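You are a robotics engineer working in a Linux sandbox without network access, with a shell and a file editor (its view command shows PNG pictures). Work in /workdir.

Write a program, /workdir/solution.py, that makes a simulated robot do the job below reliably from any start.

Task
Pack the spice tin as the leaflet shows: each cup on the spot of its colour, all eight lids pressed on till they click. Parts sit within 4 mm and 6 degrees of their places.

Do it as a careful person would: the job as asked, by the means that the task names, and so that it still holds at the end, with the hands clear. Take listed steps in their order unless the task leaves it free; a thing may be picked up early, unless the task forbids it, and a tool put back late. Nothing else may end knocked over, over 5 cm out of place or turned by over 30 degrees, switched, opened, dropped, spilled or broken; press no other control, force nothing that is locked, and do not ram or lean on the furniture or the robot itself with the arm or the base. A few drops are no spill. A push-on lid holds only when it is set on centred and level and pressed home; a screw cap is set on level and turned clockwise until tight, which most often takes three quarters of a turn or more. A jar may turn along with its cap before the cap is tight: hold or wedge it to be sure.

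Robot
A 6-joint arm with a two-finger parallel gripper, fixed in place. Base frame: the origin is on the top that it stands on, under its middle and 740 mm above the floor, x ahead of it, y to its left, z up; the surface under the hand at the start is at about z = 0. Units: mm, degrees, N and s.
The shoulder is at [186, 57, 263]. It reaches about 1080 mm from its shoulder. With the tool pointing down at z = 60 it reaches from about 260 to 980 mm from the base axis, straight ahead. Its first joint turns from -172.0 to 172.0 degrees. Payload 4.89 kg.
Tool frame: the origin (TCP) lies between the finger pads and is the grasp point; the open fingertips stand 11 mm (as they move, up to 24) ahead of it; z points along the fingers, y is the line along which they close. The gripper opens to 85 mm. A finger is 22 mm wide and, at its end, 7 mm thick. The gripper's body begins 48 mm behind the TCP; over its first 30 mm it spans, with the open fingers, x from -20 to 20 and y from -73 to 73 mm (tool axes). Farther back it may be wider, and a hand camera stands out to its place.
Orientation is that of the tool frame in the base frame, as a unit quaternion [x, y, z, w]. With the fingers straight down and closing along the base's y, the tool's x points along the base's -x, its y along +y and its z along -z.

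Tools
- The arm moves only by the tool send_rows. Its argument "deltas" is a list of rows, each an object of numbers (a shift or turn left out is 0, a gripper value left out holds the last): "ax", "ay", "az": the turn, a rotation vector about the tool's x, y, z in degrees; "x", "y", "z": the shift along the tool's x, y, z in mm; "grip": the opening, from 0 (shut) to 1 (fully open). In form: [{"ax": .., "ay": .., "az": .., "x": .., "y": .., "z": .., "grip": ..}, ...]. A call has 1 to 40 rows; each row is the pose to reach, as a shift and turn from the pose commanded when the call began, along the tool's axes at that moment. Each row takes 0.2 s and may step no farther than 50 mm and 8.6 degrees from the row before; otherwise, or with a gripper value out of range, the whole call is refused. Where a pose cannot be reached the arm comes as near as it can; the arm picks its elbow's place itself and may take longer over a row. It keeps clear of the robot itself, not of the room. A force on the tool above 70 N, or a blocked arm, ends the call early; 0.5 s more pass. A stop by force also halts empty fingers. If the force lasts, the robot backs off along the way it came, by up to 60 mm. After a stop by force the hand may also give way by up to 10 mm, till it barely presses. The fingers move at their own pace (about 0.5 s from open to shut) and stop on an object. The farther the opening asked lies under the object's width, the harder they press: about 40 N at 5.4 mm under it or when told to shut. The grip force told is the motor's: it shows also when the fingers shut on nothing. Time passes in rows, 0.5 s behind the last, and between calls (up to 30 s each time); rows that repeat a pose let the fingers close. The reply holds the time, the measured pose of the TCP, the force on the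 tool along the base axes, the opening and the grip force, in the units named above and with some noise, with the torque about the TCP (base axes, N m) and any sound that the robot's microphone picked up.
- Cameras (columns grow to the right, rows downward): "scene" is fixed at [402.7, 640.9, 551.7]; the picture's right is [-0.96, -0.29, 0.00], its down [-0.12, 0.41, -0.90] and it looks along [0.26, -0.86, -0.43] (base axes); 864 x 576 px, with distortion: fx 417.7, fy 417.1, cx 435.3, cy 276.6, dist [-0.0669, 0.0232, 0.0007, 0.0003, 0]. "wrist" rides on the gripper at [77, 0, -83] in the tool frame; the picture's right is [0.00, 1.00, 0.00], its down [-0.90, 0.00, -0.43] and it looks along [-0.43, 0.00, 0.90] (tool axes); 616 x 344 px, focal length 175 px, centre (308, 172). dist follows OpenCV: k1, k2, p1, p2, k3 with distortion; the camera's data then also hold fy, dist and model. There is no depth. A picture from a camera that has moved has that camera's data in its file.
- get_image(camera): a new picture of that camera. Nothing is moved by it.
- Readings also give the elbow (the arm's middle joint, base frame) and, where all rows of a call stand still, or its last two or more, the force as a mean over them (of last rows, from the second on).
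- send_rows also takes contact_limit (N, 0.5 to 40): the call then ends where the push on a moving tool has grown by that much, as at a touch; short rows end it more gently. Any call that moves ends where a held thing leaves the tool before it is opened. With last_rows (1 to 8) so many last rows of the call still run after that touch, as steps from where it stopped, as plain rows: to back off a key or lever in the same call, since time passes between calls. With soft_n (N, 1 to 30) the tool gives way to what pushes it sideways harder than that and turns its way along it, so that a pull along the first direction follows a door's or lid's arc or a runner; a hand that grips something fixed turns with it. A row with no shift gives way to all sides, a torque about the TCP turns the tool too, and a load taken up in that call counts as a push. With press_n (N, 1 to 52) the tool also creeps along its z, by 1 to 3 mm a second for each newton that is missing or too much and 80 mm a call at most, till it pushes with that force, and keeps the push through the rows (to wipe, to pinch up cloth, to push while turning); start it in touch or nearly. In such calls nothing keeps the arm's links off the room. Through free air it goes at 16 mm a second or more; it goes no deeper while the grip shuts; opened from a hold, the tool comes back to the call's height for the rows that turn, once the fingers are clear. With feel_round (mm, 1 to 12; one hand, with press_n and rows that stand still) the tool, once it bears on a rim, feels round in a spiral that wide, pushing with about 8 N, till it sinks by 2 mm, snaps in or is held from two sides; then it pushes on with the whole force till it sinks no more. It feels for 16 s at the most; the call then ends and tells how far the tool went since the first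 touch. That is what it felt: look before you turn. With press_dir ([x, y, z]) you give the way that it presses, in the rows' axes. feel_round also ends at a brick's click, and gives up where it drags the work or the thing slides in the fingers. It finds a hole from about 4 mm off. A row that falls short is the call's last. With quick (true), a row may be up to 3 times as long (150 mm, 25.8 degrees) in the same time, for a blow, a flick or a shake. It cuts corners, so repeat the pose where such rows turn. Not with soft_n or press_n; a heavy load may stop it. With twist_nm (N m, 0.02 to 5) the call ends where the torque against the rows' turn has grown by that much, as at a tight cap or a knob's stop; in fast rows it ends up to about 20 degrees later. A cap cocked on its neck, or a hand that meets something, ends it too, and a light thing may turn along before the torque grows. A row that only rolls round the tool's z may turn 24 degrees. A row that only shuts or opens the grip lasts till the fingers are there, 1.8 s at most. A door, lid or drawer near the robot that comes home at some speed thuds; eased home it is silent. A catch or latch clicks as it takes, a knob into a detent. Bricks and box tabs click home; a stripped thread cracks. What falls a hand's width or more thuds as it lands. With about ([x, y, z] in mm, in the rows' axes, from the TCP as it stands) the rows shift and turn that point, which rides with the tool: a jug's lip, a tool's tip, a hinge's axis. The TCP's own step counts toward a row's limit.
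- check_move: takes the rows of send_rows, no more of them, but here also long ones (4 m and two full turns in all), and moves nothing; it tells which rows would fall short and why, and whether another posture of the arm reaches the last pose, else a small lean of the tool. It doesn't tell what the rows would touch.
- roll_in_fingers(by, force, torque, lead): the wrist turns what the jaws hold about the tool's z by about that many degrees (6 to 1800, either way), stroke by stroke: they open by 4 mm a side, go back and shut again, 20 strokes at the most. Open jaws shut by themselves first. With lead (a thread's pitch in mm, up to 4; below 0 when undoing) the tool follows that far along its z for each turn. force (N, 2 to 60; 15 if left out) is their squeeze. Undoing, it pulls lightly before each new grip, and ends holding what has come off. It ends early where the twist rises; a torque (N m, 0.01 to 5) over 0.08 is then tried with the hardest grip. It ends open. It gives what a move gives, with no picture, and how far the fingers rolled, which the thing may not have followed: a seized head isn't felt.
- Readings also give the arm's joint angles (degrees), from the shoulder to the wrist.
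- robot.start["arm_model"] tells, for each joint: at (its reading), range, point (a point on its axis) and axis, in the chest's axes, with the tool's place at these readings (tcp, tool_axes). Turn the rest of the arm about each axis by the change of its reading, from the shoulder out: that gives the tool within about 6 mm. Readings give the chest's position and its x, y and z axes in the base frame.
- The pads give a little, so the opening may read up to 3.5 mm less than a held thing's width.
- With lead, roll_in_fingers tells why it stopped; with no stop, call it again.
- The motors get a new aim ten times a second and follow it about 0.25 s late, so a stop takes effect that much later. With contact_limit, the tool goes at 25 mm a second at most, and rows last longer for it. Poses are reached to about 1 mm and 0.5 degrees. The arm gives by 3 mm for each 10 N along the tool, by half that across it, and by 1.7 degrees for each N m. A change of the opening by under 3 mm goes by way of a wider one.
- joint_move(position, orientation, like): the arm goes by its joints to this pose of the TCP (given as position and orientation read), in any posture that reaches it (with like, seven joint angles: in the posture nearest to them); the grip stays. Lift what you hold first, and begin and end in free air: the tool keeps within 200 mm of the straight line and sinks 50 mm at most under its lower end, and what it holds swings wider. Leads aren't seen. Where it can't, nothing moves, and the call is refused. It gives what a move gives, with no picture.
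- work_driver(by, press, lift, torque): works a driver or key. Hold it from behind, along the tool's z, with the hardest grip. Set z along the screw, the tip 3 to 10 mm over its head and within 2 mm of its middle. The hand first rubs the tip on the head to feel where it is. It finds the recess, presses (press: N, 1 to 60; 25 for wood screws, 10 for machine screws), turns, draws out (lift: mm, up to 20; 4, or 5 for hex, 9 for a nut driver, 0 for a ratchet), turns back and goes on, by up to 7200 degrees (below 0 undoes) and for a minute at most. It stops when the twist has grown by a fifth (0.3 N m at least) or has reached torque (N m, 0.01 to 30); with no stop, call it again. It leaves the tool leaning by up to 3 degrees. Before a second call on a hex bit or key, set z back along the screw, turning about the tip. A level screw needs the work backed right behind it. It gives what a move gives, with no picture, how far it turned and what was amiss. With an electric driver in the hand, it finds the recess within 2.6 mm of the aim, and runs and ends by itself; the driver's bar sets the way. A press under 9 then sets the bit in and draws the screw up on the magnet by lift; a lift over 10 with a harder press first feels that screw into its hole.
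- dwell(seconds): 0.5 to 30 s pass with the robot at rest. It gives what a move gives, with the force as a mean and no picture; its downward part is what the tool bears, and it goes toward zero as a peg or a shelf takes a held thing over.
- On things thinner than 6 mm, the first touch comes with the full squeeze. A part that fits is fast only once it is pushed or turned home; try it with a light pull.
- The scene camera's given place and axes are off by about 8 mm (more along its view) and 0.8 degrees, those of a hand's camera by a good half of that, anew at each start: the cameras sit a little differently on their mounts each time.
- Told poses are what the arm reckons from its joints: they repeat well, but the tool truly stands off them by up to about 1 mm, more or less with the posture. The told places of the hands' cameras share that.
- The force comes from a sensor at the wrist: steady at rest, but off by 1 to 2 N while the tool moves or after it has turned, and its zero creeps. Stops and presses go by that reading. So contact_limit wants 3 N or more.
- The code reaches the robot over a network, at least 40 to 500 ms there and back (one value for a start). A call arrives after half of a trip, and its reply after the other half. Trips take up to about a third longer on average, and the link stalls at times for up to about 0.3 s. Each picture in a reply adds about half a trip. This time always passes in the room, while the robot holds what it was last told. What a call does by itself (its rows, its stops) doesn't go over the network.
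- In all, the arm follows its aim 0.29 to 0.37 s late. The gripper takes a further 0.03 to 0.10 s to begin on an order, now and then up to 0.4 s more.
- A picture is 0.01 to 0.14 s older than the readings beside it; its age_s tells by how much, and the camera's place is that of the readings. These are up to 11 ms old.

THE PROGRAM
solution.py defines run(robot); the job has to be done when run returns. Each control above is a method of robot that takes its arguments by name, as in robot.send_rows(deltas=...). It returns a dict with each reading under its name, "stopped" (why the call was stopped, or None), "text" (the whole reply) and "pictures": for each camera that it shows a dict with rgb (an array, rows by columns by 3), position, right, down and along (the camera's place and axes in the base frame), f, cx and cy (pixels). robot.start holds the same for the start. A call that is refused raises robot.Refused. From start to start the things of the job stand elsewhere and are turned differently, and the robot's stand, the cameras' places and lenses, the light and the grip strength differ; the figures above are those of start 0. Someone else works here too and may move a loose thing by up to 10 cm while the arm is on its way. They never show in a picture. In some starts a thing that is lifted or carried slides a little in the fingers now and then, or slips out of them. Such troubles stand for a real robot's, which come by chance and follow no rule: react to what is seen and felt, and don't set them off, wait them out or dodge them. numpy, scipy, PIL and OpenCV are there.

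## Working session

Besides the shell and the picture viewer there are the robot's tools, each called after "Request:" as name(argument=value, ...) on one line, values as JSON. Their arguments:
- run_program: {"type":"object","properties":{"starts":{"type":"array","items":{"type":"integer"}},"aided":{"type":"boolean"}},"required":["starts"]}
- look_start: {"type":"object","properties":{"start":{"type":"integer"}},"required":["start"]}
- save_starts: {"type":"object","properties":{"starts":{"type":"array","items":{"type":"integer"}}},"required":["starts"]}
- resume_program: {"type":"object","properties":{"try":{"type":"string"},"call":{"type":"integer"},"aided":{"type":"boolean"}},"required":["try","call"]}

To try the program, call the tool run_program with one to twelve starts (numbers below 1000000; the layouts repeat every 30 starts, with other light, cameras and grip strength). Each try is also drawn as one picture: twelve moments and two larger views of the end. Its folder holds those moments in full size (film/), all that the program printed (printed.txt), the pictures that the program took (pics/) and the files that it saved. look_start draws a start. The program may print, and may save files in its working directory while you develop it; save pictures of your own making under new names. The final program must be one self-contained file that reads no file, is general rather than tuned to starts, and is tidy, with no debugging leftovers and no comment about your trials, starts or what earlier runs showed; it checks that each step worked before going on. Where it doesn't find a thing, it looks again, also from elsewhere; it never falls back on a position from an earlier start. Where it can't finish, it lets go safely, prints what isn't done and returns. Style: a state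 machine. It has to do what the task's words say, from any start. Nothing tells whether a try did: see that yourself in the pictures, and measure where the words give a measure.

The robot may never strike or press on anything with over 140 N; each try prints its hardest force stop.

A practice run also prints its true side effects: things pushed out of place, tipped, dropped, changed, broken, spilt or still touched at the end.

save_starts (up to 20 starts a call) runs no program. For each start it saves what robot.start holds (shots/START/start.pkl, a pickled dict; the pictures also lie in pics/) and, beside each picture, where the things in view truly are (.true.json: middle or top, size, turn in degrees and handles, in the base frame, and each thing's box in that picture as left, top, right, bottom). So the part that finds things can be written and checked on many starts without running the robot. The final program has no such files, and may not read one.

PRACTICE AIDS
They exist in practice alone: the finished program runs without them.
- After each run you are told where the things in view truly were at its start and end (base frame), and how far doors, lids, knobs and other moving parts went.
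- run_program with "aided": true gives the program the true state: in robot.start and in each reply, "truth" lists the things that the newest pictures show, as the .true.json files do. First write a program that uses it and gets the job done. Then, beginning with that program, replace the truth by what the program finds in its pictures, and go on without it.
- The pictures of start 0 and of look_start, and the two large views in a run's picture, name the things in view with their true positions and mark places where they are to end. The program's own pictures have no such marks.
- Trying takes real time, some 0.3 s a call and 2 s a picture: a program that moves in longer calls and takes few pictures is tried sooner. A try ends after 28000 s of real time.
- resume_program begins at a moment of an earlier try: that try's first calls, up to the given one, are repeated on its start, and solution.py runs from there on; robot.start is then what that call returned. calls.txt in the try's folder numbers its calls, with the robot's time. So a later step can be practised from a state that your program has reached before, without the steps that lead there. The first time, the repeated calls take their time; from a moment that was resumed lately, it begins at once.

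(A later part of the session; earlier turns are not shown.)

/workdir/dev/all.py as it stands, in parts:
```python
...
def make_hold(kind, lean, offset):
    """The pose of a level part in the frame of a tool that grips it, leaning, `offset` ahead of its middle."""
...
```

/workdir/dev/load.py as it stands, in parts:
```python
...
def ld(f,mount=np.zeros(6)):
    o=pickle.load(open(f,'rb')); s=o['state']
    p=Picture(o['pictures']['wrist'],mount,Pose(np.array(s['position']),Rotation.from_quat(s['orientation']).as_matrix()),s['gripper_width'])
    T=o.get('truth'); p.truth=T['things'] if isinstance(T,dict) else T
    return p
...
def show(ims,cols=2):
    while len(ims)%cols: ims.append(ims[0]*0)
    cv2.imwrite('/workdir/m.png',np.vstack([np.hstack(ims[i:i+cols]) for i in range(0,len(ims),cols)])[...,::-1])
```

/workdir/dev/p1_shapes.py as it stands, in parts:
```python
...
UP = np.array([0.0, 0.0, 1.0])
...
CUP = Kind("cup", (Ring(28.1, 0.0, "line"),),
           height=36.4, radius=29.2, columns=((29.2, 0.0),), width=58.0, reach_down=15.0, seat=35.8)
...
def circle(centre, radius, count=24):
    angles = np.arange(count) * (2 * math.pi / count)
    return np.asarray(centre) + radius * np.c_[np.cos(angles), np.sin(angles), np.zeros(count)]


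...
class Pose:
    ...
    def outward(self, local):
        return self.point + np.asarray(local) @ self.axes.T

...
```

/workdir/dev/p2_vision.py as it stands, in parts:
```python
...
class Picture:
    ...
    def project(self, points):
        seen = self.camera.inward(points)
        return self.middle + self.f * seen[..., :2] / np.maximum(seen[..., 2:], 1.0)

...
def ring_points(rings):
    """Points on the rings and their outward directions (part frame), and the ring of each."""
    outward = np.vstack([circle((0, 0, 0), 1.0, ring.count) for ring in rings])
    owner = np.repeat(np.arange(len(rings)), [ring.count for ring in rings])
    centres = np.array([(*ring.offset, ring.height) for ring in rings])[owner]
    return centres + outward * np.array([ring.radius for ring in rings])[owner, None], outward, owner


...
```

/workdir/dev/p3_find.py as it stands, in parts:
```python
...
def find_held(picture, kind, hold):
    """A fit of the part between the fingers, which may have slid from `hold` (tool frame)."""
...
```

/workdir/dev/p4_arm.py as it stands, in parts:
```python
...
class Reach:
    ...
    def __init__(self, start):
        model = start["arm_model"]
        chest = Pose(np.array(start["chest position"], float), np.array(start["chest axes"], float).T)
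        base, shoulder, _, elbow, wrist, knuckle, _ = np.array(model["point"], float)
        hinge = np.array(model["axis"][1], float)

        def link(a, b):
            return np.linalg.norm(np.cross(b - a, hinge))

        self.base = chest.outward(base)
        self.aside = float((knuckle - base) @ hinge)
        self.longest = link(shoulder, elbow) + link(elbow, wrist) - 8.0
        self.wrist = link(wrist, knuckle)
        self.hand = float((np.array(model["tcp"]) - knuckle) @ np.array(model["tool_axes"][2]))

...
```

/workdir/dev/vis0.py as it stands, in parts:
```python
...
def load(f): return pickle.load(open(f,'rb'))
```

```bash
cd /workdir; cat dev/p5_job.py dev/tail.py dev/load.py dev/mont.py dev/t7.py
```

```text
# ---------------------------------------------------------------------------------------------
# The job
# ---------------------------------------------------------------------------------------------

HEADINGS = range(-WIDEST_HEADING, WIDEST_HEADING + 1, 10)
LEANS = (0, 8, 14, 18, 22, 26, 30, 35, 40, 45)
SURVEY_HEIGHT = 345.0
RELEASE_GAP = {CUP: 5.5, LID: 12.0, COVER: 14.0}
TRIES = 6


class GiveUp(Exception):
    """The job can't be finished."""


@dataclass(eq=False)
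class Thing:
    """A loose part, as it was last seen."""
    kind: Kind
    pose: Pose
    grain: float
    colour_costs: np.ndarray = None


@dataclass
class Grasp:
    hold: Pose
    heading: float
    opening: float
    seat_heading: float


class Job:
    """The state machine. Each state is a method that returns the next state."""

    def __init__(self, robot):
        self.arm = Arm(robot)
        self.reach = Reach(robot.start)
        self.tin = None
        self.board = None
        self.ground = None
        self.white = None
        self.spot_of = {}
        self.loose = []
        self.cups = {}  # spot: the pose of the cup's rim in the tin's frame
        self.lids = set()  # the spots whose lids have clicked
        self.covered = False
        self.kind = self.colour = self.spot = None  # the step in hand
        self.part = self.grasp = self.hold = None
        self.tries = {}

    def run(self):
        state = self.find_tin
        try:
            while state:
                state = state()
        except (GiveUp, self.arm.robot.Refused) as reason:
            self.let_go()
            print(f"Not finished: {reason}. Still to do: {', '.join(self.undone()) or 'the last check'}.")
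        else:
            print("The tin is packed: seven cups on their spots, and all eight lids clicked.")

    # -- Bookkeeping

    def undone(self):
        cups = [f"the {colour} cup" for colour in LEAFLET_ORDER if self.spot_of.get(colour) not in self.cups]
        lids = len(SPOTS) - len(self.lids)
        return cups + [f"{lids} small lid(s)"] * (lids > 0) + ["the large lid"] * (not self.covered)

    def count(self, what, limit=TRIES):
        """Count one more try at `what` in the step in hand; give up after too many."""
        key = (what, self.kind, self.spot)
        self.tries[key] = self.tries.get(key, 0) + 1
        if self.tries[key] > limit:
            raise GiveUp(f"{limit} tries to {what} failed" + (f" for the {self.step_name()}" if self.kind else ""))
        return self.tries[key]

    def step_name(self):
        return {CUP: f"{self.colour} cup", LID: f"lid of the {self.colour} cup", COVER: "large lid"}[self.kind]

    def seat(self):
        """Where the top of the part in hand is to end."""
        if self.kind is LID:
            return self.tin.outward((*self.cups[self.spot].point[:2], LID.seat))
        return spot_place(self.tin, self.spot, self.kind.seat)

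    def cup_solids(self):
        return [solid(CUP, self.tin.compose(cup)) for cup in self.cups.values()]

    def room(self, without=None):
        parts = [(thing.kind, thing.pose.point) for thing in self.loose if thing is not without]
        parts += [(CUP, self.tin.outward(cup.point)) for cup in self.cups.values()]
        parts += [(LID, self.tin.outward((*self.cups[spot].point[:2], LID.seat))) for spot in self.lids]
        columns = [(*point[:2], radius, point[2] - depth) for kind, point in parts for radius, depth in kind.columns]
        covered = np.vstack([self.ground, circle(self.tin.point, TIN_RADIUS)]
                            + [circle(point, kind.radius) for kind, point in parts])
        return Room(columns, self.tin, ConvexHull(covered[:, :2]).equations, self.board)

    def clear_height(self):
        """A height that is over the tin and over all the parts."""
        tops = [self.tin.point[2] + (COVER.seat if self.covered else TIN_RIM.height)]
        return max(tops + [thing.pose.point[2] for thing in self.loose]) + 16.0

    def travel_height(self):
        """The height of the TCP at which the fingers and what they hold pass over everything."""
        if self.hold is None:
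            return self.clear_height() + fingertip(0.0)
        return tool_pose(self.hold, (self.clear_height() - 3.0 + self.kind.height) * UP, 0.0).point[2]

    # -- Moving and looking

    def travel(self, goal, opening=None):
        """Up, over and down to `goal`. False if the arm was stopped."""
        step = 45.0 if self.hold is None else 30.0
        height = self.travel_height()
        if not self.arm.rise_to(height):
            return False
        over = goal.raised(max(0.0, height - goal.point[2]))
        if not all(self.reach.allows(between(self.arm.aim, over, share)) for share in (0.15, 0.3, 0.5, 0.7, 0.85)):
            inward = self.tin.point[:2] - self.arm.aim.point[:2]
            if not self.arm.move(Pose(self.arm.aim.point + 0.4 * np.r_[inward, 0.0], self.arm.aim.axes), step):
                return False
        return self.arm.move(over, step, opening) and (over.point[2] < goal.point[2] + 0.5 or self.arm.move(goal, 20.0))

    def viewpoint(self, over, height):
        """A pose of the tool over a place, from which the camera has it in view."""
        bearing = over[:2] - self.reach.base[:2]
        for back in range(0, 400, 20):
            for lean in LEANS[:6]:
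                point = over[:2] - back * bearing / np.linalg.norm(bearing)
                pose = Pose(np.r_[point, height], tool_axes(0.0, lean))
                if self.reach.allows(pose):
                    return pose
        raise GiveUp("a place to look from is out of reach")

    def take_stock(self, picture):
        """Bring the list of loose parts up to date with what a picture shows."""
        span = min(1.1 * (picture.camera.point[2] - self.board), 330.0)
        view = picture.masked([tin_solid(self.tin)])
        for kind in (CUP, COVER, LID):
            centre = np.r_[picture.tool.point[:2], self.board + kind.height]
            known = [thing for thing in self.loose if thing.kind is kind]
            missing = {thing for thing in known if self.in_plain_view(view, thing, centre, span)}
            for pose in find_standing(view, kind, centre, span):
                grain = picture.grain(pose.point)
                if grain > 2.4 or flat_distance(pose.point, self.tin.point) < TIN_RADIUS:
                    continue
                thing = min(known, key=lambda other: flat_distance(other.pose.point, pose.point), default=None)
                if thing is None or flat_distance(thing.pose.point, pose.point) > 15.0:
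                    thing = Thing(kind, pose, math.inf)
                    self.loose.append(thing)
                missing.discard(thing)
                if grain < 1.3 * thing.grain or flat_distance(thing.pose.point, pose.point) > 3.0 * grain:
                    thing.pose, thing.grain = pose, grain
                    costs = cup_colour_costs(view, pose.point, self.white) if kind is CUP else None
                    thing.colour_costs = thing.colour_costs if costs is None else costs
            self.loose = [thing for thing in self.loose if thing not in missing]
        self.loose = [thing for thing in self.loose if thing.kind is not CUP
                      or (thing.colour_costs is not None and thing.colour_costs.min() < 0.3)]

    def in_plain_view(self, view, thing, centre, span):
        if np.abs(thing.pose.point - centre)[:2].max() > span - 10 or view.grain(thing.pose.point) > 1.6:
            return False
        others = [solid(other.kind, other.pose) for other in self.loose if other is not thing and other.kind is CUP
                  and thing.kind is not CUP]
        pixels = view.project(thing.pose.outward(ring_points(thing.kind.rings)[0]))
        return view.masked(others).shows(pixels).mean() > 0.9

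    def follow_tin(self, picture, hidden=()):
        """Update the tin's pose from a picture. False if the tin is not where it was."""
        view = picture.masked(hidden)
        rim = fit_rings(view, (TIN_RIM,), self.tin, (3, 3, 0.3, 0, 0, 0))
        if rim.support[0] < 0.65 or rim.in_view[0] < 0.18:
            return False
        floor = floor_view(view, rim.pose, self.cup_solids())
        free = [ring for spot, ring in enumerate(SPOTS) if spot not in self.cups]
        pose = rim.pose
        if free:
            pose = fit_rings(floor, free, pose, (0.15, 0.15, 0.1, 0, 0, 0.5), (3.0, 1.5)).pose
        self.tin = Pose(np.r_[pose.point[:2], self.board + TIN_FLOOR], pose.axes)
        return True

    def refind_tin(self, picture, hidden=()):
        """Find the tin in a picture after it was moved. False if it doesn't show."""
        view = picture.masked(hidden)
        for middle in find_rims(view, self.tin.point, 150.0):
            turn = wheel_turn(view, middle, with_cups=bool(self.cups))
            if turn is None:
                continue
            poses = [Pose(middle, turn_z(turn + 60 * k)) for k in range(6)]
            self.tin = min(poses, key=lambda pose: self.colour_misfit(view, pose))
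            return self.follow_tin(picture, hidden)
        return False

    def colour_misfit(self, view, tin):
        """How badly the colours of the spots and the spices agree with this pose of the tin."""
        floor = floor_view(view, tin, [solid(CUP, tin.compose(cup)) for cup in self.cups.values()])
        misfits = []
        for k, colour in enumerate(LEAFLET_ORDER):
            spot = self.spot_of[colour]
            if spot in self.cups:
                seen, shades = view.colour(circle(spot_place(tin, spot, CUP.seat - 2), 16.0)), SPICE_SHADES
            else:
                seen, shades = floor.colour(disc(spot_place(tin, spot), 15.0)), SPOT_SHADES
            if seen is not None:
                misfits.append(shade_costs(seen, self.white, shades)[k])
        return np.mean(misfits) if misfits else math.inf

    def held_solids(self):
        if self.hold is None or self.kind is LID:
            return []
        return [solid(self.kind, self.arm.pose.compose(self.hold))]

    def look_at_tin(self):
        """Look into the tin from over its middle, and from higher up if it isn't there."""
        for rise in (0.0, 0.0, 90.0, 0.0, 200.0, 0.0):
            axes = self.arm.aim.axes if self.hold else tool_axes(heading_of(self.arm.aim.axes))
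            ahead = turn_z(heading_of(axes))[:, 0] * (15.0 + 0.15 * rise)
            goal = Pose(np.r_[self.tin.point[:2], self.travel_height() + rise] + ahead, axes)
            if not self.travel(goal, None if self.hold else FULL_OPENING):
                return None
            picture = self.arm.look()
            before = self.tin.point
            found = self.follow_tin(picture, self.held_solids()) or self.refind_tin(picture, self.held_solids())
            if found and rise == 0.0 and flat_distance(before, self.tin.point) < 15.0:
                return picture
        raise GiveUp("the tin is not to be seen")

    def still_held(self):
        return self.arm.opening > self.kind.width - 6.0

    # -- Planning

    def seat_headings(self, hold):
        """The hand's clearance at the seat, for each heading that the arm can take there."""
        room, seat = self.room(self.part), self.seat()
        points = hand_points(self.kind.width + RELEASE_GAP[self.kind])
        poses = {heading: tool_pose(hold, seat, heading) for heading in HEADINGS}
        return {heading: room.clearance(pose.outward(points)) for heading, pose in poses.items()
                if self.reach.allows(pose) and self.reach.allows(pose.raised(75.0))}

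    def plan_grasp(self):
        """The grasp with room for the hand both where the part stands and where it goes."""
        room, top = self.room(self.part), self.part.pose.point
        openings = {gap: hand_points(self.kind.width + gap) for gap in (15.0, 6.0)}
        best, least = None, math.inf
        for offset in (0.0, 3.0, -3.0, 6.0, -6.0) if self.kind is CUP else (0.0,):
            holds = {lean: make_hold(self.kind, lean, offset) for lean in LEANS}
            seats = {}
            for heading in HEADINGS:
                poses = ((lean, tool_pose(hold, top, heading)) for lean, hold in holds.items())
                lean, pose = next(((lean, pose) for lean, pose in poses if self.reach.allows(pose)
                                   and self.reach.allows(pose.raised(80.0))), (None, None))
                if pose is None:
                    continue
                if lean not in seats:
                    seats[lean] = self.seat_headings(holds[lean])
                for gap, points in openings.items():
                    here = room.clearance(pose.outward(points))
                    for seat_heading, there in seats[lean].items():
                        cost = (crampedness(here) + crampedness(there) + 0.08 * lean + 0.25 * abs(offset) - 0.15 * gap
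                                + 0.004 * abs(heading) + (0.8 + 0.004 * abs(seat_heading - heading)) * (seat_heading != heading))
                        if cost < least and here > 0.0:
                            best, least = Grasp(holds[lean], heading, self.kind.width + gap, seat_heading), cost
        return best

    def pick_part(self):
        """The loose part that the step in hand needs, or None."""
        things = [thing for thing in self.loose if thing.kind is self.kind]
        if self.kind is not CUP:
            return min(things, key=lambda thing: flat_distance(thing.pose.point, self.arm.aim.point), default=None)
        wanted = LEAFLET_ORDER.index(self.colour)
        things = [thing for thing in things if np.argmin(thing.colour_costs) == wanted]
        return min(things, key=lambda thing: thing.colour_costs[wanted], default=None)

    # -- States

    def find_tin(self):
        """Look down from high over the table till the tin is seen."""
        self.count("find the tin", 3)
        self.arm.mount = np.zeros(6)
        self.arm.rise_to(SURVEY_HEIGHT, 40.0)
        for bearing, distance in itertools.product((0, 30, -30), (650.0, 450.0, 850.0)):
            place = turn_z(bearing) @ (distance, 0.0, 0.0)
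            self.arm.move(self.viewpoint(place, SURVEY_HEIGHT), 45.0, FULL_OPENING)
            self.tin = find_empty_tin(self.arm.look(), place + 10.0 * UP, 300.0)
            if self.tin:
                return self.calibrate_camera
        raise GiveUp("the tin is not to be seen")

    def calibrate_camera(self):
        """Look at the tin from several sides, to learn how the camera sits and what colour each spot has."""
        pictures, tins = [], []
        for heading, lean, ahead, rise in ((0, 0, 20, 230), (0, 0, 20, 105), (0, 25, -15, 105), (0, -25, 45, 105),
                                           (-100, 0, 20, 105), (100, 0, 20, 105)):
            point = self.tin.point + turn_z(heading) @ (ahead, 0.0, rise)
            if not self.reach.allows(Pose(point, tool_axes(heading, lean))):
                continue
            self.arm.move(Pose(point, tool_axes(heading, lean)), 45.0)
< truncated lines 302-349 >
...n self.locate

    def locate(self):
        """Go over the part and see that it is there."""
        self.count("reach it", 4 * TRIES)
        self.part = self.pick_part()
        if self.part is None:
            return self.survey
        self.grasp = self.plan_grasp()
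        expected = self.part.pose.point
        if self.grasp is None:
            self.count("find room to grip it", 2)
            goal = self.viewpoint(expected, self.travel_height())
        else:
            goal = tool_pose(self.grasp.hold, expected, self.grasp.heading)
            goal = goal.raised(self.travel_height() - goal.point[2])
        if not self.travel(goal, FULL_OPENING):
            return self.locate
        self.part.grain = math.inf
        self.take_stock(self.arm.look())
        if (self.grasp is None or self.pick_part() is not self.part or self.part.grain == math.inf
                or flat_distance(self.part.pose.point, expected) > 6.0):
            return self.locate
        return self.take

    def take(self):
        """Come down round the part, shut the fingers and lift it."""
        self.count("grip it")
        goal = tool_pose(self.grasp.hold, self.part.pose.point, self.grasp.heading)
        self.arm.move(goal.raised(self.kind.reach_down + 12.0), 20.0, self.grasp.opening)
        picture = self.arm.look()
        fit = fit_rings(picture, self.kind.rings, self.part.pose, (2, 2, 0.1, 0, 0, 0), (3.0, 1.5))
        if fit.support.min() < 0.5 or flat_distance(fit.pose.point, self.part.pose.point) > 3.0:
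            return self.locate
        goal = tool_pose(self.grasp.hold, (fit.pose.point + self.part.pose.point) / 2, self.grasp.heading)
        if not self.arm.move(goal, 4.0, touch=6.0):
            return self.locate
        self.arm.grip(0.0)
        if abs(self.arm.opening - self.kind.width) > 4.0:
            self.arm.grip(self.grasp.opening)
            return self.locate
        self.loose.remove(self.part)
        self.hold = self.grasp.hold
        return self.carry

    def carry(self):
        """Bring the part over its seat."""
        self.count("carry it", 3 * TRIES)
        goal = tool_pose(self.hold, self.seat(), self.grasp.seat_heading)
        arrived = self.travel(goal.raised(self.travel_height() - goal.point[2]))
        if not self.still_held():
            return self.recover
        return self.line_up if arrived else self.carry

    def see_hold(self, picture):
        """Update how the part lies in the fingers. False if the picture doesn't tell."""
        fit = find_held(picture, self.kind, self.hold)
        if fit.support[-1] < 0.5:
            return False
        self.hold = picture.tool.relative(fit.pose)
        return True

    def line_up(self):
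        """See how the part lies in the fingers and where its seat is."""
        self.count("line it up", 3 * TRIES)
        picture = self.arm.look()
        self.see_hold(picture)
        before = self.seat()
        if not self.follow_tin(picture, self.held_solids()):
            if self.look_at_tin() is None and not self.still_held():
                return self.recover
        elif self.kind is LID:
            self.see_cup(picture, self.spot)
        gaps = self.seat_headings(self.hold)
        heading = min(gaps, key=lambda h: crampedness(gaps[h]) + 1.0 * (h != self.grasp.seat_heading)
                      + 0.005 * abs(h - self.grasp.seat_heading), default=None)
        if heading is None or gaps[heading] < -0.7:
            return self.set_aside
        if heading != self.grasp.seat_heading or flat_distance(before, self.seat()) > 4.0:
            self.grasp.seat_heading = heading
            return self.carry
        return self.set_down

    def see_cup(self, picture, spot):
        """Fit the cup on a spot; keep its place and return True if it stands in its well."""
        place = spot_place(self.tin, spot, CUP.seat)
        fit = fit_rings(picture, CUP.rings, Pose(place), (3, 3, 2, 3, 3, 0))
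        if (fit.support[0] < 0.6 or flat_distance(fit.pose.point, place) > 3.0
                or abs(fit.pose.point[2] - place[2]) > 2.0 or fit.pose.tilt > 4.0):
            return False
        level = fit_rings(picture, CUP.rings, Pose(np.r_[fit.pose.point[:2], place[2]]), (2, 2, 0.1, 0, 0, 0), (2.0, 1.5))
        self.cups[spot] = Pose(self.tin.inward(level.pose.point))
        return True

    def height_over_seat(self):
        return self.arm.pose.outward(self.hold.point)[2] - self.seat()[2]

    def set_down(self):
        """Lower the part till it touches, and see that it touched at its seat."""
        attempt = self.count("seat it", 2 * TRIES)
        shift = turn_z(120.0 * attempt) @ (1.5, 0.0, 0.0) * (attempt > 2)
        goal = tool_pose(self.hold, self.seat() + shift, self.grasp.seat_heading)
        self.clicks_before = self.arm.clicks
        free = (self.arm.move(goal.raised(self.arm.aim.point[2] - goal.point[2]), 20.0)
                and self.arm.move(goal.raised(10.0), 5.0, touch=6.0)
                and self.arm.move(goal.raised(-5.0), 1.2, touch=4.0))
        if not self.still_held():
            return self.recover
        allowed = 1.8 if self.kind is CUP else 3.0
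        if free or abs(self.height_over_seat()) > allowed:
            self.see_hold(self.arm.look())
            if free or abs(self.height_over_seat()) > allowed:
                return self.set_aside if attempt % 4 == 0 else self.carry
        return self.release if self.kind is CUP else self.press

    def press(self):
        """Press the lid straight down, harder each time, till it clicks."""
        for force in (14.0, 20.0, 27.0):
            self.arm.move(self.arm.aim.raised(-5.0 - 0.5 * force), 1.2, touch=force)
            if self.arm.clicks > self.clicks_before:
                return self.release
        return self.set_aside if self.count("press it on") % 2 == 0 else self.carry

    def release(self):
        """Open just enough, and leave straight up."""
        self.arm.grip(self.arm.opening + RELEASE_GAP[self.kind])
        self.hold = None
        if self.kind is CUP:
            self.cups[self.spot] = Pose(np.array([*SPOTS[self.spot].offset, CUP.seat]))
        elif self.kind is LID:
            self.lids.add(self.spot)
        else:
            self.covered = True
        self.arm.move(self.arm.aim.raised(self.kind.reach_down + 5.0), 7.0)
        return self.check

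    def check(self):
        """See that all that was put into the tin is in its place."""
        if self.covered:
            return self.choose_step
        picture = self.look_at_tin()
        if picture is None:
            self.count("look into the tin")
            return self.check
        for spot in list(self.cups):
            if not self.see_cup(picture, spot):
                print("cup not seated", spot)
        return self.choose_step

    def set_aside(self):
        raise GiveUp("set aside")

    def recover(self):
        """The part has left the fingers: look for it where that happened."""
        self.count("hold on to it", 2 * TRIES)
        self.hold = None
        place = self.arm.pose.point
        self.arm.grip(FULL_OPENING if place[2] > self.travel_height() - 5 else self.kind.width + RELEASE_GAP[self.kind])
        self.travel(self.viewpoint(place, self.travel_height() + 40.0), FULL_OPENING)
        picture = self.arm.look()
        self.follow_tin(picture) or self.refind_tin(picture)
        self.take_stock(picture)
        return self.locate

    def park(self):
        """Take the hand well clear."""
        self.arm.move(self.arm.aim.raised(120.0), 40.0, FULL_OPENING)
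        return None

    def let_go(self):
        pass


def crampedness(gap):
    """The cost of a gap beside the hand: none for a wide one, steep for a narrow one."""
    return 0.3 * max(0.0, 8.0 - gap) + 1.5 * max(0.0, 3.0 - gap) + 5.0 * max(0.0, 1.0 - gap)


def run(robot):
    Job(robot).run()


# ======================= dev tail =======================
import pickle as _pk, time as _tm
np.set_printoptions(precision=1, suppress=True, linewidth=200)
_LOG = []
class _Spy:
    def __init__(s, r): s.r = r; s.start = r.start; s.Refused = r.Refused; s.n = 0; s.truth = None; s.tag=''; _LOG.append(('start', {}, r.start))
    def send_rows(s, **kw):
        o = s.r.send_rows(**kw); s.n += 1; _LOG.append(('send_rows', kw, o))
        ex = [x for x in o['text'].split('\n') if x.split(':')[0] not in ('time','position','orientation','ft_force','wrist_torque','gripper_width','finger_force','joint angles','elbow','chest position','chest axes',"joints allow a turn about the tool's z of",'mean force')]
        if ex: print(f'     [{s.n}]', np.array(o['position']), 'w', o['gripper_width'], 'lim', kw.get('contact_limit'), [e.replace('the force on the tool changed by as much as was asked', 'TOUCH').split(';')[0] for e in ex])
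        return o
    def get_image(s, **kw):
        o = s.r.get_image(**kw); s.n += 1; _LOG.append(('get_image', kw, o))
        t = o.get('truth'); s.truth = t['things'] if isinstance(t, dict) else t
        return o
def _true(job, kind, point):
    T = job.arm.robot.truth
    if not T: return None, None
    key = {CUP: 'cup', LID: 'small', COVER: 'large', None: 'tin'}[kind]
    T = [t for t in T if key in t['name'].split()]
    if not T: return None, None
    t = min(T, key=lambda t: flat_distance(t['centre'], point))
    return t, np.array(t['centre'])
def _wrap(name):
    f = getattr(Job, name)
    def g(self):
        r = self.arm.robot
        n0 = r.n; hold0 = self.hold
        nxt = f(self); extra = ''
        if name == 'calibrate_camera': extra = f'mount {np.round(self.arm.mount,2).tolist()} tin {self.tin.point} {self.spot_of}'
        if name == 'survey': extra = ' '.join(f"{LEAFLET_ORDER[int(np.argmin(t.colour_costs))] if t.kind is CUP else t.kind.name[0]}({t.pose.point[0]:.0f},{t.pose.point[1]:.0f})" for t in self.loose)
        if name == 'choose_step' and self.kind: extra = '======== ' + self.step_name() + f" t={self.arm.reply['time']}"
        if name == 'locate' and self.part is not None and self.grasp:
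            t, c = _true(self, self.kind, self.part.pose.point); g_ = self.grasp
            extra = f"at {self.part.pose.point} tilt {self.part.pose.tilt:.0f} true {c} head {g_.heading}->{g_.seat_heading} lean {math.degrees(math.acos(min(1,-g_.hold.axes[2,2]))):.0f} hold {g_.hold.point} open {g_.opening}"
        if name == 'line_up' and self.hold is not None:
            d = self.grasp.hold.relative(self.hold); P = self.arm.pose.compose(self.hold)
            t, c = _true(self, self.kind, P.point); t2, c2 = _true(self, None, self.tin.point)
            extra = f"slid {self.hold.point-self.grasp.hold.point} tilt {d.tilt:.1f}" + (f" est-true {P.outward((0,0,-self.kind.height/2))-c} tt {t['tilt']}" if t else '') + (f" tin-true {(self.tin.point-c2)[:2]}" if t2 else '') + f" gap {self.seat_headings(self.hold).get(self.grasp.seat_heading,-99):.1f}"
        if name in ('set_down', 'press') and self.hold is not None: extra = f'over seat {self.height_over_seat():.1f}'
        if name == 'check' and self.spot in self.cups: extra = f'tin {self.tin.point[:2]} {math.degrees(math.atan2(self.tin.axes[1,0],self.tin.axes[0,0])):.1f} cup off {(self.cups[self.spot].point[:2]-SPOTS[self.spot].offset)}'
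        if name not in ('release',) or extra: print(f'{n0:3d} {name}>{nxt.__name__ if nxt else None}', extra)
        return nxt
    g.__name__ = name
    setattr(Job, name, g)
for _n in ('find_tin calibrate_camera survey choose_step locate take carry line_up set_down press release check set_aside recover park look_for_strays').split():
    if hasattr(Job, _n): _wrap(_n)
def run(robot):
    import contextlib, io
    buf = io.StringIO()
    try:
        with contextlib.redirect_stdout(buf):
            Job(_Spy(robot)).run()
    finally:
        _pk.dump(_LOG, open('log.pkl', 'wb'))
        open('trace.txt', 'w').write(buf.getvalue())
        print(buf.getvalue().strip().split('\n')[-1], 'cpu %.0f' % _tm.process_time())
import pickle,glob,sys,time,os
_src=''.join(open(f).read() for f in sorted(glob.glob('/workdir/dev/p[0-9]_*.py')))
exec(compile(_src,'/workdir/dev/all.py','exec'))
open('/workdir/dev/all.py','w').write(_src)
np.set_printoptions(precision=2,suppress=True,linewidth=170)
def ld(f,mount=np.zeros(6)):
    o=pickle.load(open(f,'rb')); s=o['state']
    p=Picture(o['pictures']['wrist'],mount,Pose(np.array(s['position']),Rotation.from_quat(s['orientation']).as_matrix()),s['gripper_width'])
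    T=o.get('truth'); p.truth=T['things'] if isinstance(T,dict) else T
    return p
def draw(p,items=(),sc=2,mask=True):
    im=cv2.resize(p.rgb.clip(0,255).astype(np.uint8),None,fx=sc,fy=sc,interpolation=cv2.INTER_CUBIC)
    if mask:
        m=cv2.resize(p.clear,None,fx=sc,fy=sc,interpolation=cv2.INTER_NEAREST)
        cv2.drawContours(im,cv2.findContours(m,cv2.RETR_LIST,cv2.CHAIN_APPROX_NONE)[0],-1,(255,0,255),1)
    for rings,pose in items:
        for u in p.project(pose.outward(ring_points(rings)[0])):
            cv2.circle(im,tuple(np.rint((u+.5)*sc-.5).astype(int).clip(-9999,9999).tolist()),1,(0,255,0),-1)
    return im
def show(ims,cols=2):
    while len(ims)%cols: ims.append(ims[0]*0)
    cv2.imwrite('/workdir/m.png',np.vstack([np.hstack(ims[i:i+cols]) for i in range(0,len(ims),cols)])[...,::-1])
import sys,pickle
from PIL import Image
def get(f):
    if f.endswith('.pkl'):
        p=pickle.load(open(f,'rb'))['pictures']; return Image.fromarray(list(p.values())[0]['rgb'])
    return Image.open(f).convert('RGB')
d=sys.argv[1]; cols=int(sys.argv[2]); sc=float(sys.argv[3]); crop=eval(sys.argv[4]); fs=sys.argv[5:]
ims=[get(d+'/'+f) for f in fs]
if crop: ims=[i.crop(crop) for i in ims]
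ims=[i.resize((int(i.width*sc),int(i.height*sc)),Image.LANCZOS) for i in ims]
w=max(i.width for i in ims);h=max(i.height for i in ims)
W=Image.new('RGB',(w*cols,h*((len(ims)+cols-1)//cols)))
for k,i in enumerate(ims): W.paste(i,(k%cols*w,k//cols*h))
W.save('/workdir/m.png')
exec(open('dev/load.py').read())
m=np.load('dev/corr0.npy')
for f,kind,lean,off in [('005_start0/white_h',CUP,20,0),('005_start0/green_h',CUP,0,0),('005_start0/green_d',CUP,0,0),('005_start0/black_h',CUP,20,6),('005_start0/red_h',CUP,25,0),('006_start0/l0_g',LID,0,0),('006_start0/l0_h',LID,0,0),('006_start0/l0_d',LID,0,0),('006_start0/l1_h',LID,0,0),('006_start0/l2_h',LID,0,0),('006_start0/l3_h',LID,0,0),('006_start0/l4_h',LID,0,0),('006_start0/big_h',COVER,0,0)]:
    p=ld(f'runs/{f}.pkl',m); h=make_hold(kind,lean,off); t0=time.time()
    fit=find_held(p,kind,h); r=p.tool.relative(fit.pose)
    c=fit.pose.outward((0,0,-kind.height/2)); t=min(p.truth,key=lambda t:np.linalg.norm(t['centre']-c))
    print(f,'slid',r.point-h.point,'tilt %.1f'%fit.pose.tilt,fit.support,fit.in_view,'err',c-t['centre'],t['tilt'],'%.1fs'%(time.time()-t0))
st=pickle.load(open('shots/0/start.pkl','rb')); R=Reach(st); print(R.__dict__)
for l in LEANS: print(l,R.allows(tool_pose(make_hold(CUP,l,0),np.array([1045,-100,48.]),0)),end=' ')
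```

```bash
cd /workdir; sed -n 296,352p dev/p5_job.py; python3 -c "
import pickle,numpy as np
st=pickle.load(open('shots/0/start.pkl','rb'))
print(st.keys())
for k,v in st['arm_model'].items(): print(k,v)
"
```

```text
        for heading, lean, ahead, rise in ((0, 0, 20, 230), (0, 0, 20, 105), (0, 25, -15, 105), (0, -25, 45, 105),
                                           (-100, 0, 20, 105), (100, 0, 20, 105)):
            point = self.tin.point + turn_z(heading) @ (ahead, 0.0, rise)
            if not self.reach.allows(Pose(point, tool_axes(heading, lean))):
                continue
            self.arm.move(Pose(point, tool_axes(heading, lean)), 45.0)
            picture = self.arm.look()
            tin = find_empty_tin(picture, self.tin.point, 45.0)
            if tin:
                pictures.append(picture)
                tins.append(tin)
        if len(pictures) < 5:
            return self.find_tin
        mount, tin, worst = calibrate(pictures, tins)
        if worst > 0.6:
            return self.find_tin
        self.arm.mount, self.tin, self.board = mount, tin, tin.point[2] - TIN_FLOOR
        self.white, self.spot_of = name_spots(pictures[1:], tin)
        self.ground = circle(tin.point, TIN_RADIUS)
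        self.take_stock(pictures[0])
        return self.survey

    def survey(self):
        """Look round the tin for the loose parts, till all that are still needed have been seen."""
        round_ = self.count("find the loose parts", 3)
        needed = {CUP: len(SPOTS) - len(self.cups), LID: len(SPOTS) - len(self.lids), COVER: 1}
        outward = self.tin.point[:2] - self.reach.base[:2]
        outward = np.r_[outward / np.linalg.norm(outward), 0.0]
        stations = [(260, 0), (-190, 0), (30, 130), (330, 130), (-190, 150), (0, 0), (330, -70), (-190, -70)]
        for k, (ahead, aside) in enumerate(stations):
            if self.kind and self.pick_part():
                break
            if not self.kind and k >= 2 and all(
                    sum(thing.kind is kind for thing in self.loose) >= number for kind, number in needed.items()):
                break
            place = self.tin.point + ahead * outward + aside * np.cross(UP, outward)
            self.travel(self.viewpoint(place, self.board + (190.0, 150.0, 230.0)[round_ - 1]), FULL_OPENING)
            picture = self.arm.look()
            self.follow_tin(picture) or self.refind_tin(picture)
            self.take_stock(picture)
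        if not self.kind:
            self.ground = np.vstack([self.ground] + [circle(thing.pose.point, thing.kind.radius) for thing in self.loose])
        return self.choose_step

    def choose_step(self):
        """The first step of the leaflet that isn't done."""
        steps = [(CUP, colour) for colour in LEAFLET_ORDER if self.spot_of[colour] not in self.cups]
        steps += [(LID, colour) for colour in LEAFLET_ORDER if self.spot_of[colour] not in self.lids]
        steps += [] if self.covered else [(COVER, None)]
        if not steps:
            return self.park
        self.kind, self.colour = steps[0]
        self.spot = self.spot_of.get(self.colour, 0)
        return self.locate

    def locate(self):
        """Go over the part and see that it is there."""
dict_keys(['stopped', 'text', 'time', 'position', 'orientation', 'ft_force', 'wrist_torque', 'gripper_width', 'finger_force', 'joint angles', 'elbow', 'chest position', 'chest axes', 'pictures', 'arm_model'])
at [-65.76, -6.54, 0.0, 110.91, 104.39, 90.0, -65.77]
range [[-170.0, 170.0], [-95.0, 112.0], [0.0, 0.0], [2.0, 164.0], [-66.0, 273.0], [-170.0, 170.0], [-175.0, 175.0]]
point [[60.0, 0.0, 0.0], [185.8, 56.7, 0.0], [185.8, 56.7, 0.0], [46.5, 47.0, 422.3], [202.4, -299.2, 325.0], [318.2, -247.1, 325.0], [359.3, -338.3, 225.0]]
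axis [[0.0, 0.0, 1.0], [0.9119, 0.4105, 0.0], [0.0, 0.0, 0.0], [0.9119, 0.4105, 0.0], [-0.9119, -0.4105, 0.0], [-0.4105, 0.9119, -0.0003], [0.0001, -0.0003, -1.0]]
slides [False, False, False, False, False, False, False]
tcp [359.3, -338.3, 83.0]
tool_axes [[-1.0, -0.0001, -0.0001], [-0.0001, 1.0, -0.0003], [0.0001, -0.0003, -1.0]]
```

```bash
cd /workdir; python3 - <<'E'
import re
p='dev/p4_arm.py'; s=open(p).read()
s=s.replace('''base, shoulder, _, elbow, wrist, knuckle, _ = np.array''','''base, shoulder, _, elbow, wrist, knuckle, flange = np.array''')
s=s.replace('''        self.wrist = link(wrist, knuckle)
''','''        self.wrist = abs(float((flange - knuckle) @ np.array(model["axis"][5])))
''')
open(p,'w').write(s)
E
python3 dev/t7.py
```

```text
005_start0/white_h slid [-2.2  -0.23  3.98] tilt 0.4 [0.67] [0.7] err [ 2.65  0.02 -0.78] 0 0.4s
005_start0/green_h slid [ 0.92 -0.13  0.5 ] tilt 0.5 [0.91] [0.7] err [-0.29  0.57  1.11] 0 0.4s
005_start0/green_d slid [ 2.32 -0.09 -0.78] tilt 1.1 [0.86] [0.67] err [-1.6   2.27  2.3 ] 0 0.3s
005_start0/black_h slid [-2.26  0.76  5.42] tilt 3.0 [0.84] [0.67] err [ 4.37  0.06 -1.99] 0 0.4s
005_start0/red_h slid [-0.06  0.36  1.72] tilt 0.3 [1.] [0.66] err [-1.1   0.12  0.71] 0 0.3s
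006_start0/l0_g slid [0.68 0.2  0.68] tilt 0.5 [1. 1.] [0.44 0.66] err [-0.15  0.5   0.06] 0 0.5s
006_start0/l0_h slid [0.53 0.38 0.31] tilt 0.8 [1.   0.93] [0.47 0.66] err [ 0.16 -0.24  0.44] 0 0.5s
006_start0/l0_d slid [0.06 0.08 2.16] tilt 0.4 [1.   0.77] [0.47 0.67] err [ 0.87  0.36 -1.02] 0 0.4s
006_start0/l1_h slid [ 2.    0.28 -0.53] tilt 0.5 [0.86 0.88] [0.44 0.67] err [-0.59  0.35  0.27] 0 0.4s
006_start0/l2_h slid [ 1.22  0.41 -2.42] tilt 2.7 [0.67 0.86] [0.47 0.67] err [-0.89  0.33  0.47] 0 0.5s
006_start0/l3_h slid [ 1.58  0.41 -2.26] tilt 0.6 [0.93 0.89] [0.47 0.69] err [-0.15 -0.06  0.3 ] 0 0.5s
006_start0/l4_h slid [ 0.13  0.75 -2.28] tilt 1.4 [0.87 0.84] [0.47 0.67] err [-0.44  0.88  0.23] 0 0.5s
006_start0/big_h slid [-1.48  0.05  0.44] tilt 0.3 [0.7  1.   0.83] [0.62 0.75 0.73] err [ 0.09 -0.43 -0.8 ] 0 0.7s
{'base': array([ 60. ,   0.1, 263. ]), 'aside': 134.01803, 'longest': np.float64(809.0387510451075), 'wrist': 100.00683000000002, 'hand': 242.03147}
0 False 8 False 14 False 18 False 22 True 26 True 30 True 35 True 40 True 45 True 
```

```bash
cd /workdir; cat > dev/t8.py <<'E'
exec(open('dev/load.py').read())
m=np.load('dev/corr0.npy')
ims=[]
for f,kind,lean,off in [('005_start0/white_h',CUP,20,0),('005_start0/green_h',CUP,0,0),('005_start0/green_d',CUP,0,0),('005_start0/black_h',CUP,20,6)]:
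    p=ld(f'runs/{f}.pkl',m); h=make_hold(kind,lean,off)
    fit=find_held(p,kind,h)
    c=fit.pose.outward((0,0,-kind.height/2)); t=min(p.truth,key=lambda t:np.linalg.norm(t['centre']-c))
    print(t, p.camera.point, p.tool.point)
    im=cv2.resize(p.rgb.clip(0,255).astype(np.uint8),None,fx=5,fy=5,interpolation=cv2.INTER_CUBIC)
    for col,pose in (((0,255,0),fit.pose),((255,0,0),Pose(np.array(t['centre'])+UP*18.2))):
        for u in p.project(pose.outward(ring_points(kind.rings)[0])):
            cv2.circle(im,tuple(np.rint((u+.5)*5-.5).astype(int).tolist()),1,col,-1)
    ims.append(im[5*70:5*200,5*228:5*388])
show(ims)
E
python3 dev/t8.py
```

```text
{'name': 'white spice cup', 'centre': [700.0, -35.0, 101.0], 'size': [58.0, 58.0, 36.0], 'yaw': -180.0, 'tilt': 0, 'foot_top_z': [83.0, 119.0]} [598.15 -32.04 173.06] [697.9 -34.8 124.7]
{'name': 'green spice cup', 'centre': [731.0, -89.0, 101.0], 'size': [58.0, 58.0, 36.0], 'yaw': -180.0, 'tilt': 0, 'foot_top_z': [83.0, 120.0]} [694.15 -21.22 205.12] [731.2 -89.  125.3]
{'name': 'green spice cup', 'centre': [731.0, -89.0, 34.0], 'size': [58.0, 58.0, 36.0], 'yaw': -180.0, 'tilt': 0, 'foot_top_z': [16.0, 52.0]} [693.76 -21.03 137.52] [730.8 -89.   58.2]
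{'name': 'black spice cup', 'centre': [762.0, -34.0, 101.0], 'size': [58.0, 58.0, 36.0], 'yaw': 180.0, 'tilt': 0, 'foot_top_z': [83.0, 119.0]} [666.27 -31.33 173.07] [766.2 -34.7 124.8]
```

View /workdir/m.png

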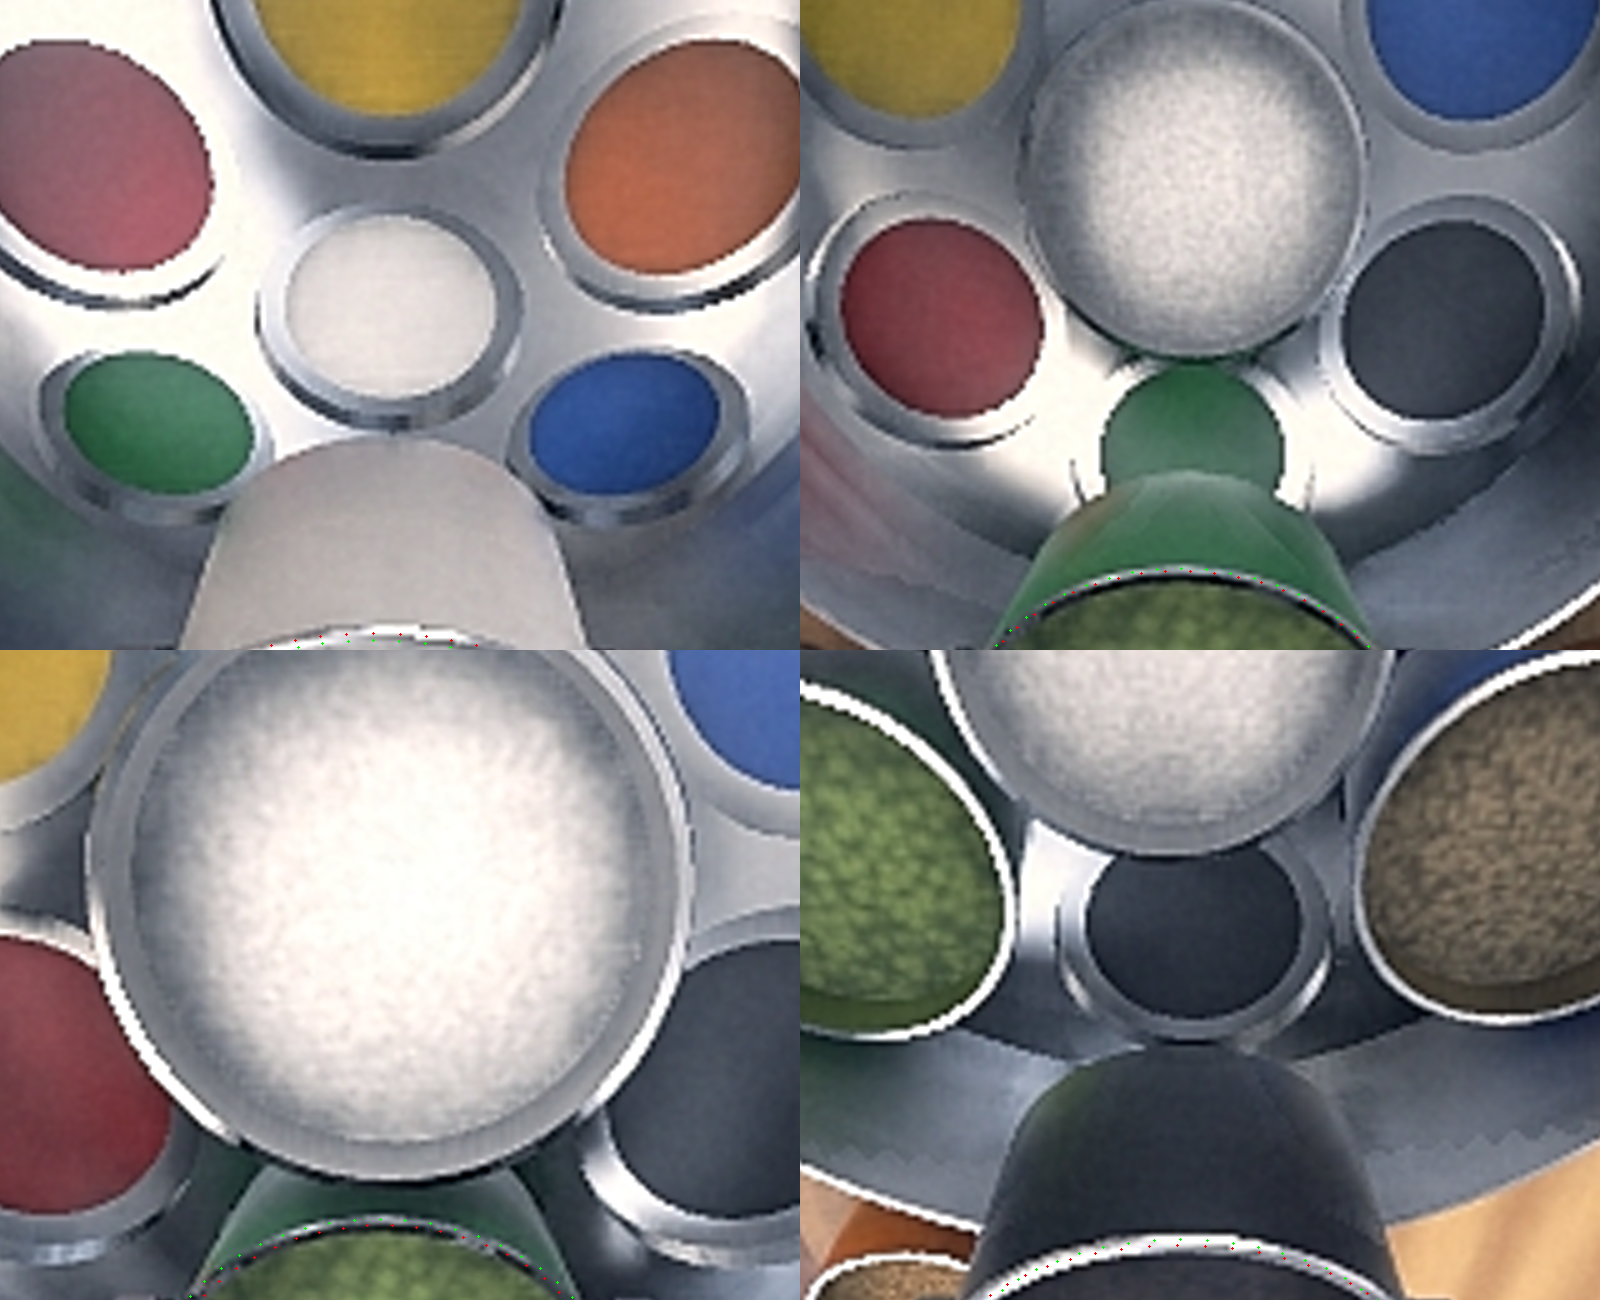

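```bash
cd /workdir; sed -i 's/im\[5\*70:5\*200,5\*228:5\*388\]/im[5*150:5*280,5*228:5*388]/; s/,1,col,-1/,2,col,-1/' dev/t8.py; python3 dev/t8.py >/dev/null
```

```text
(no output)
```

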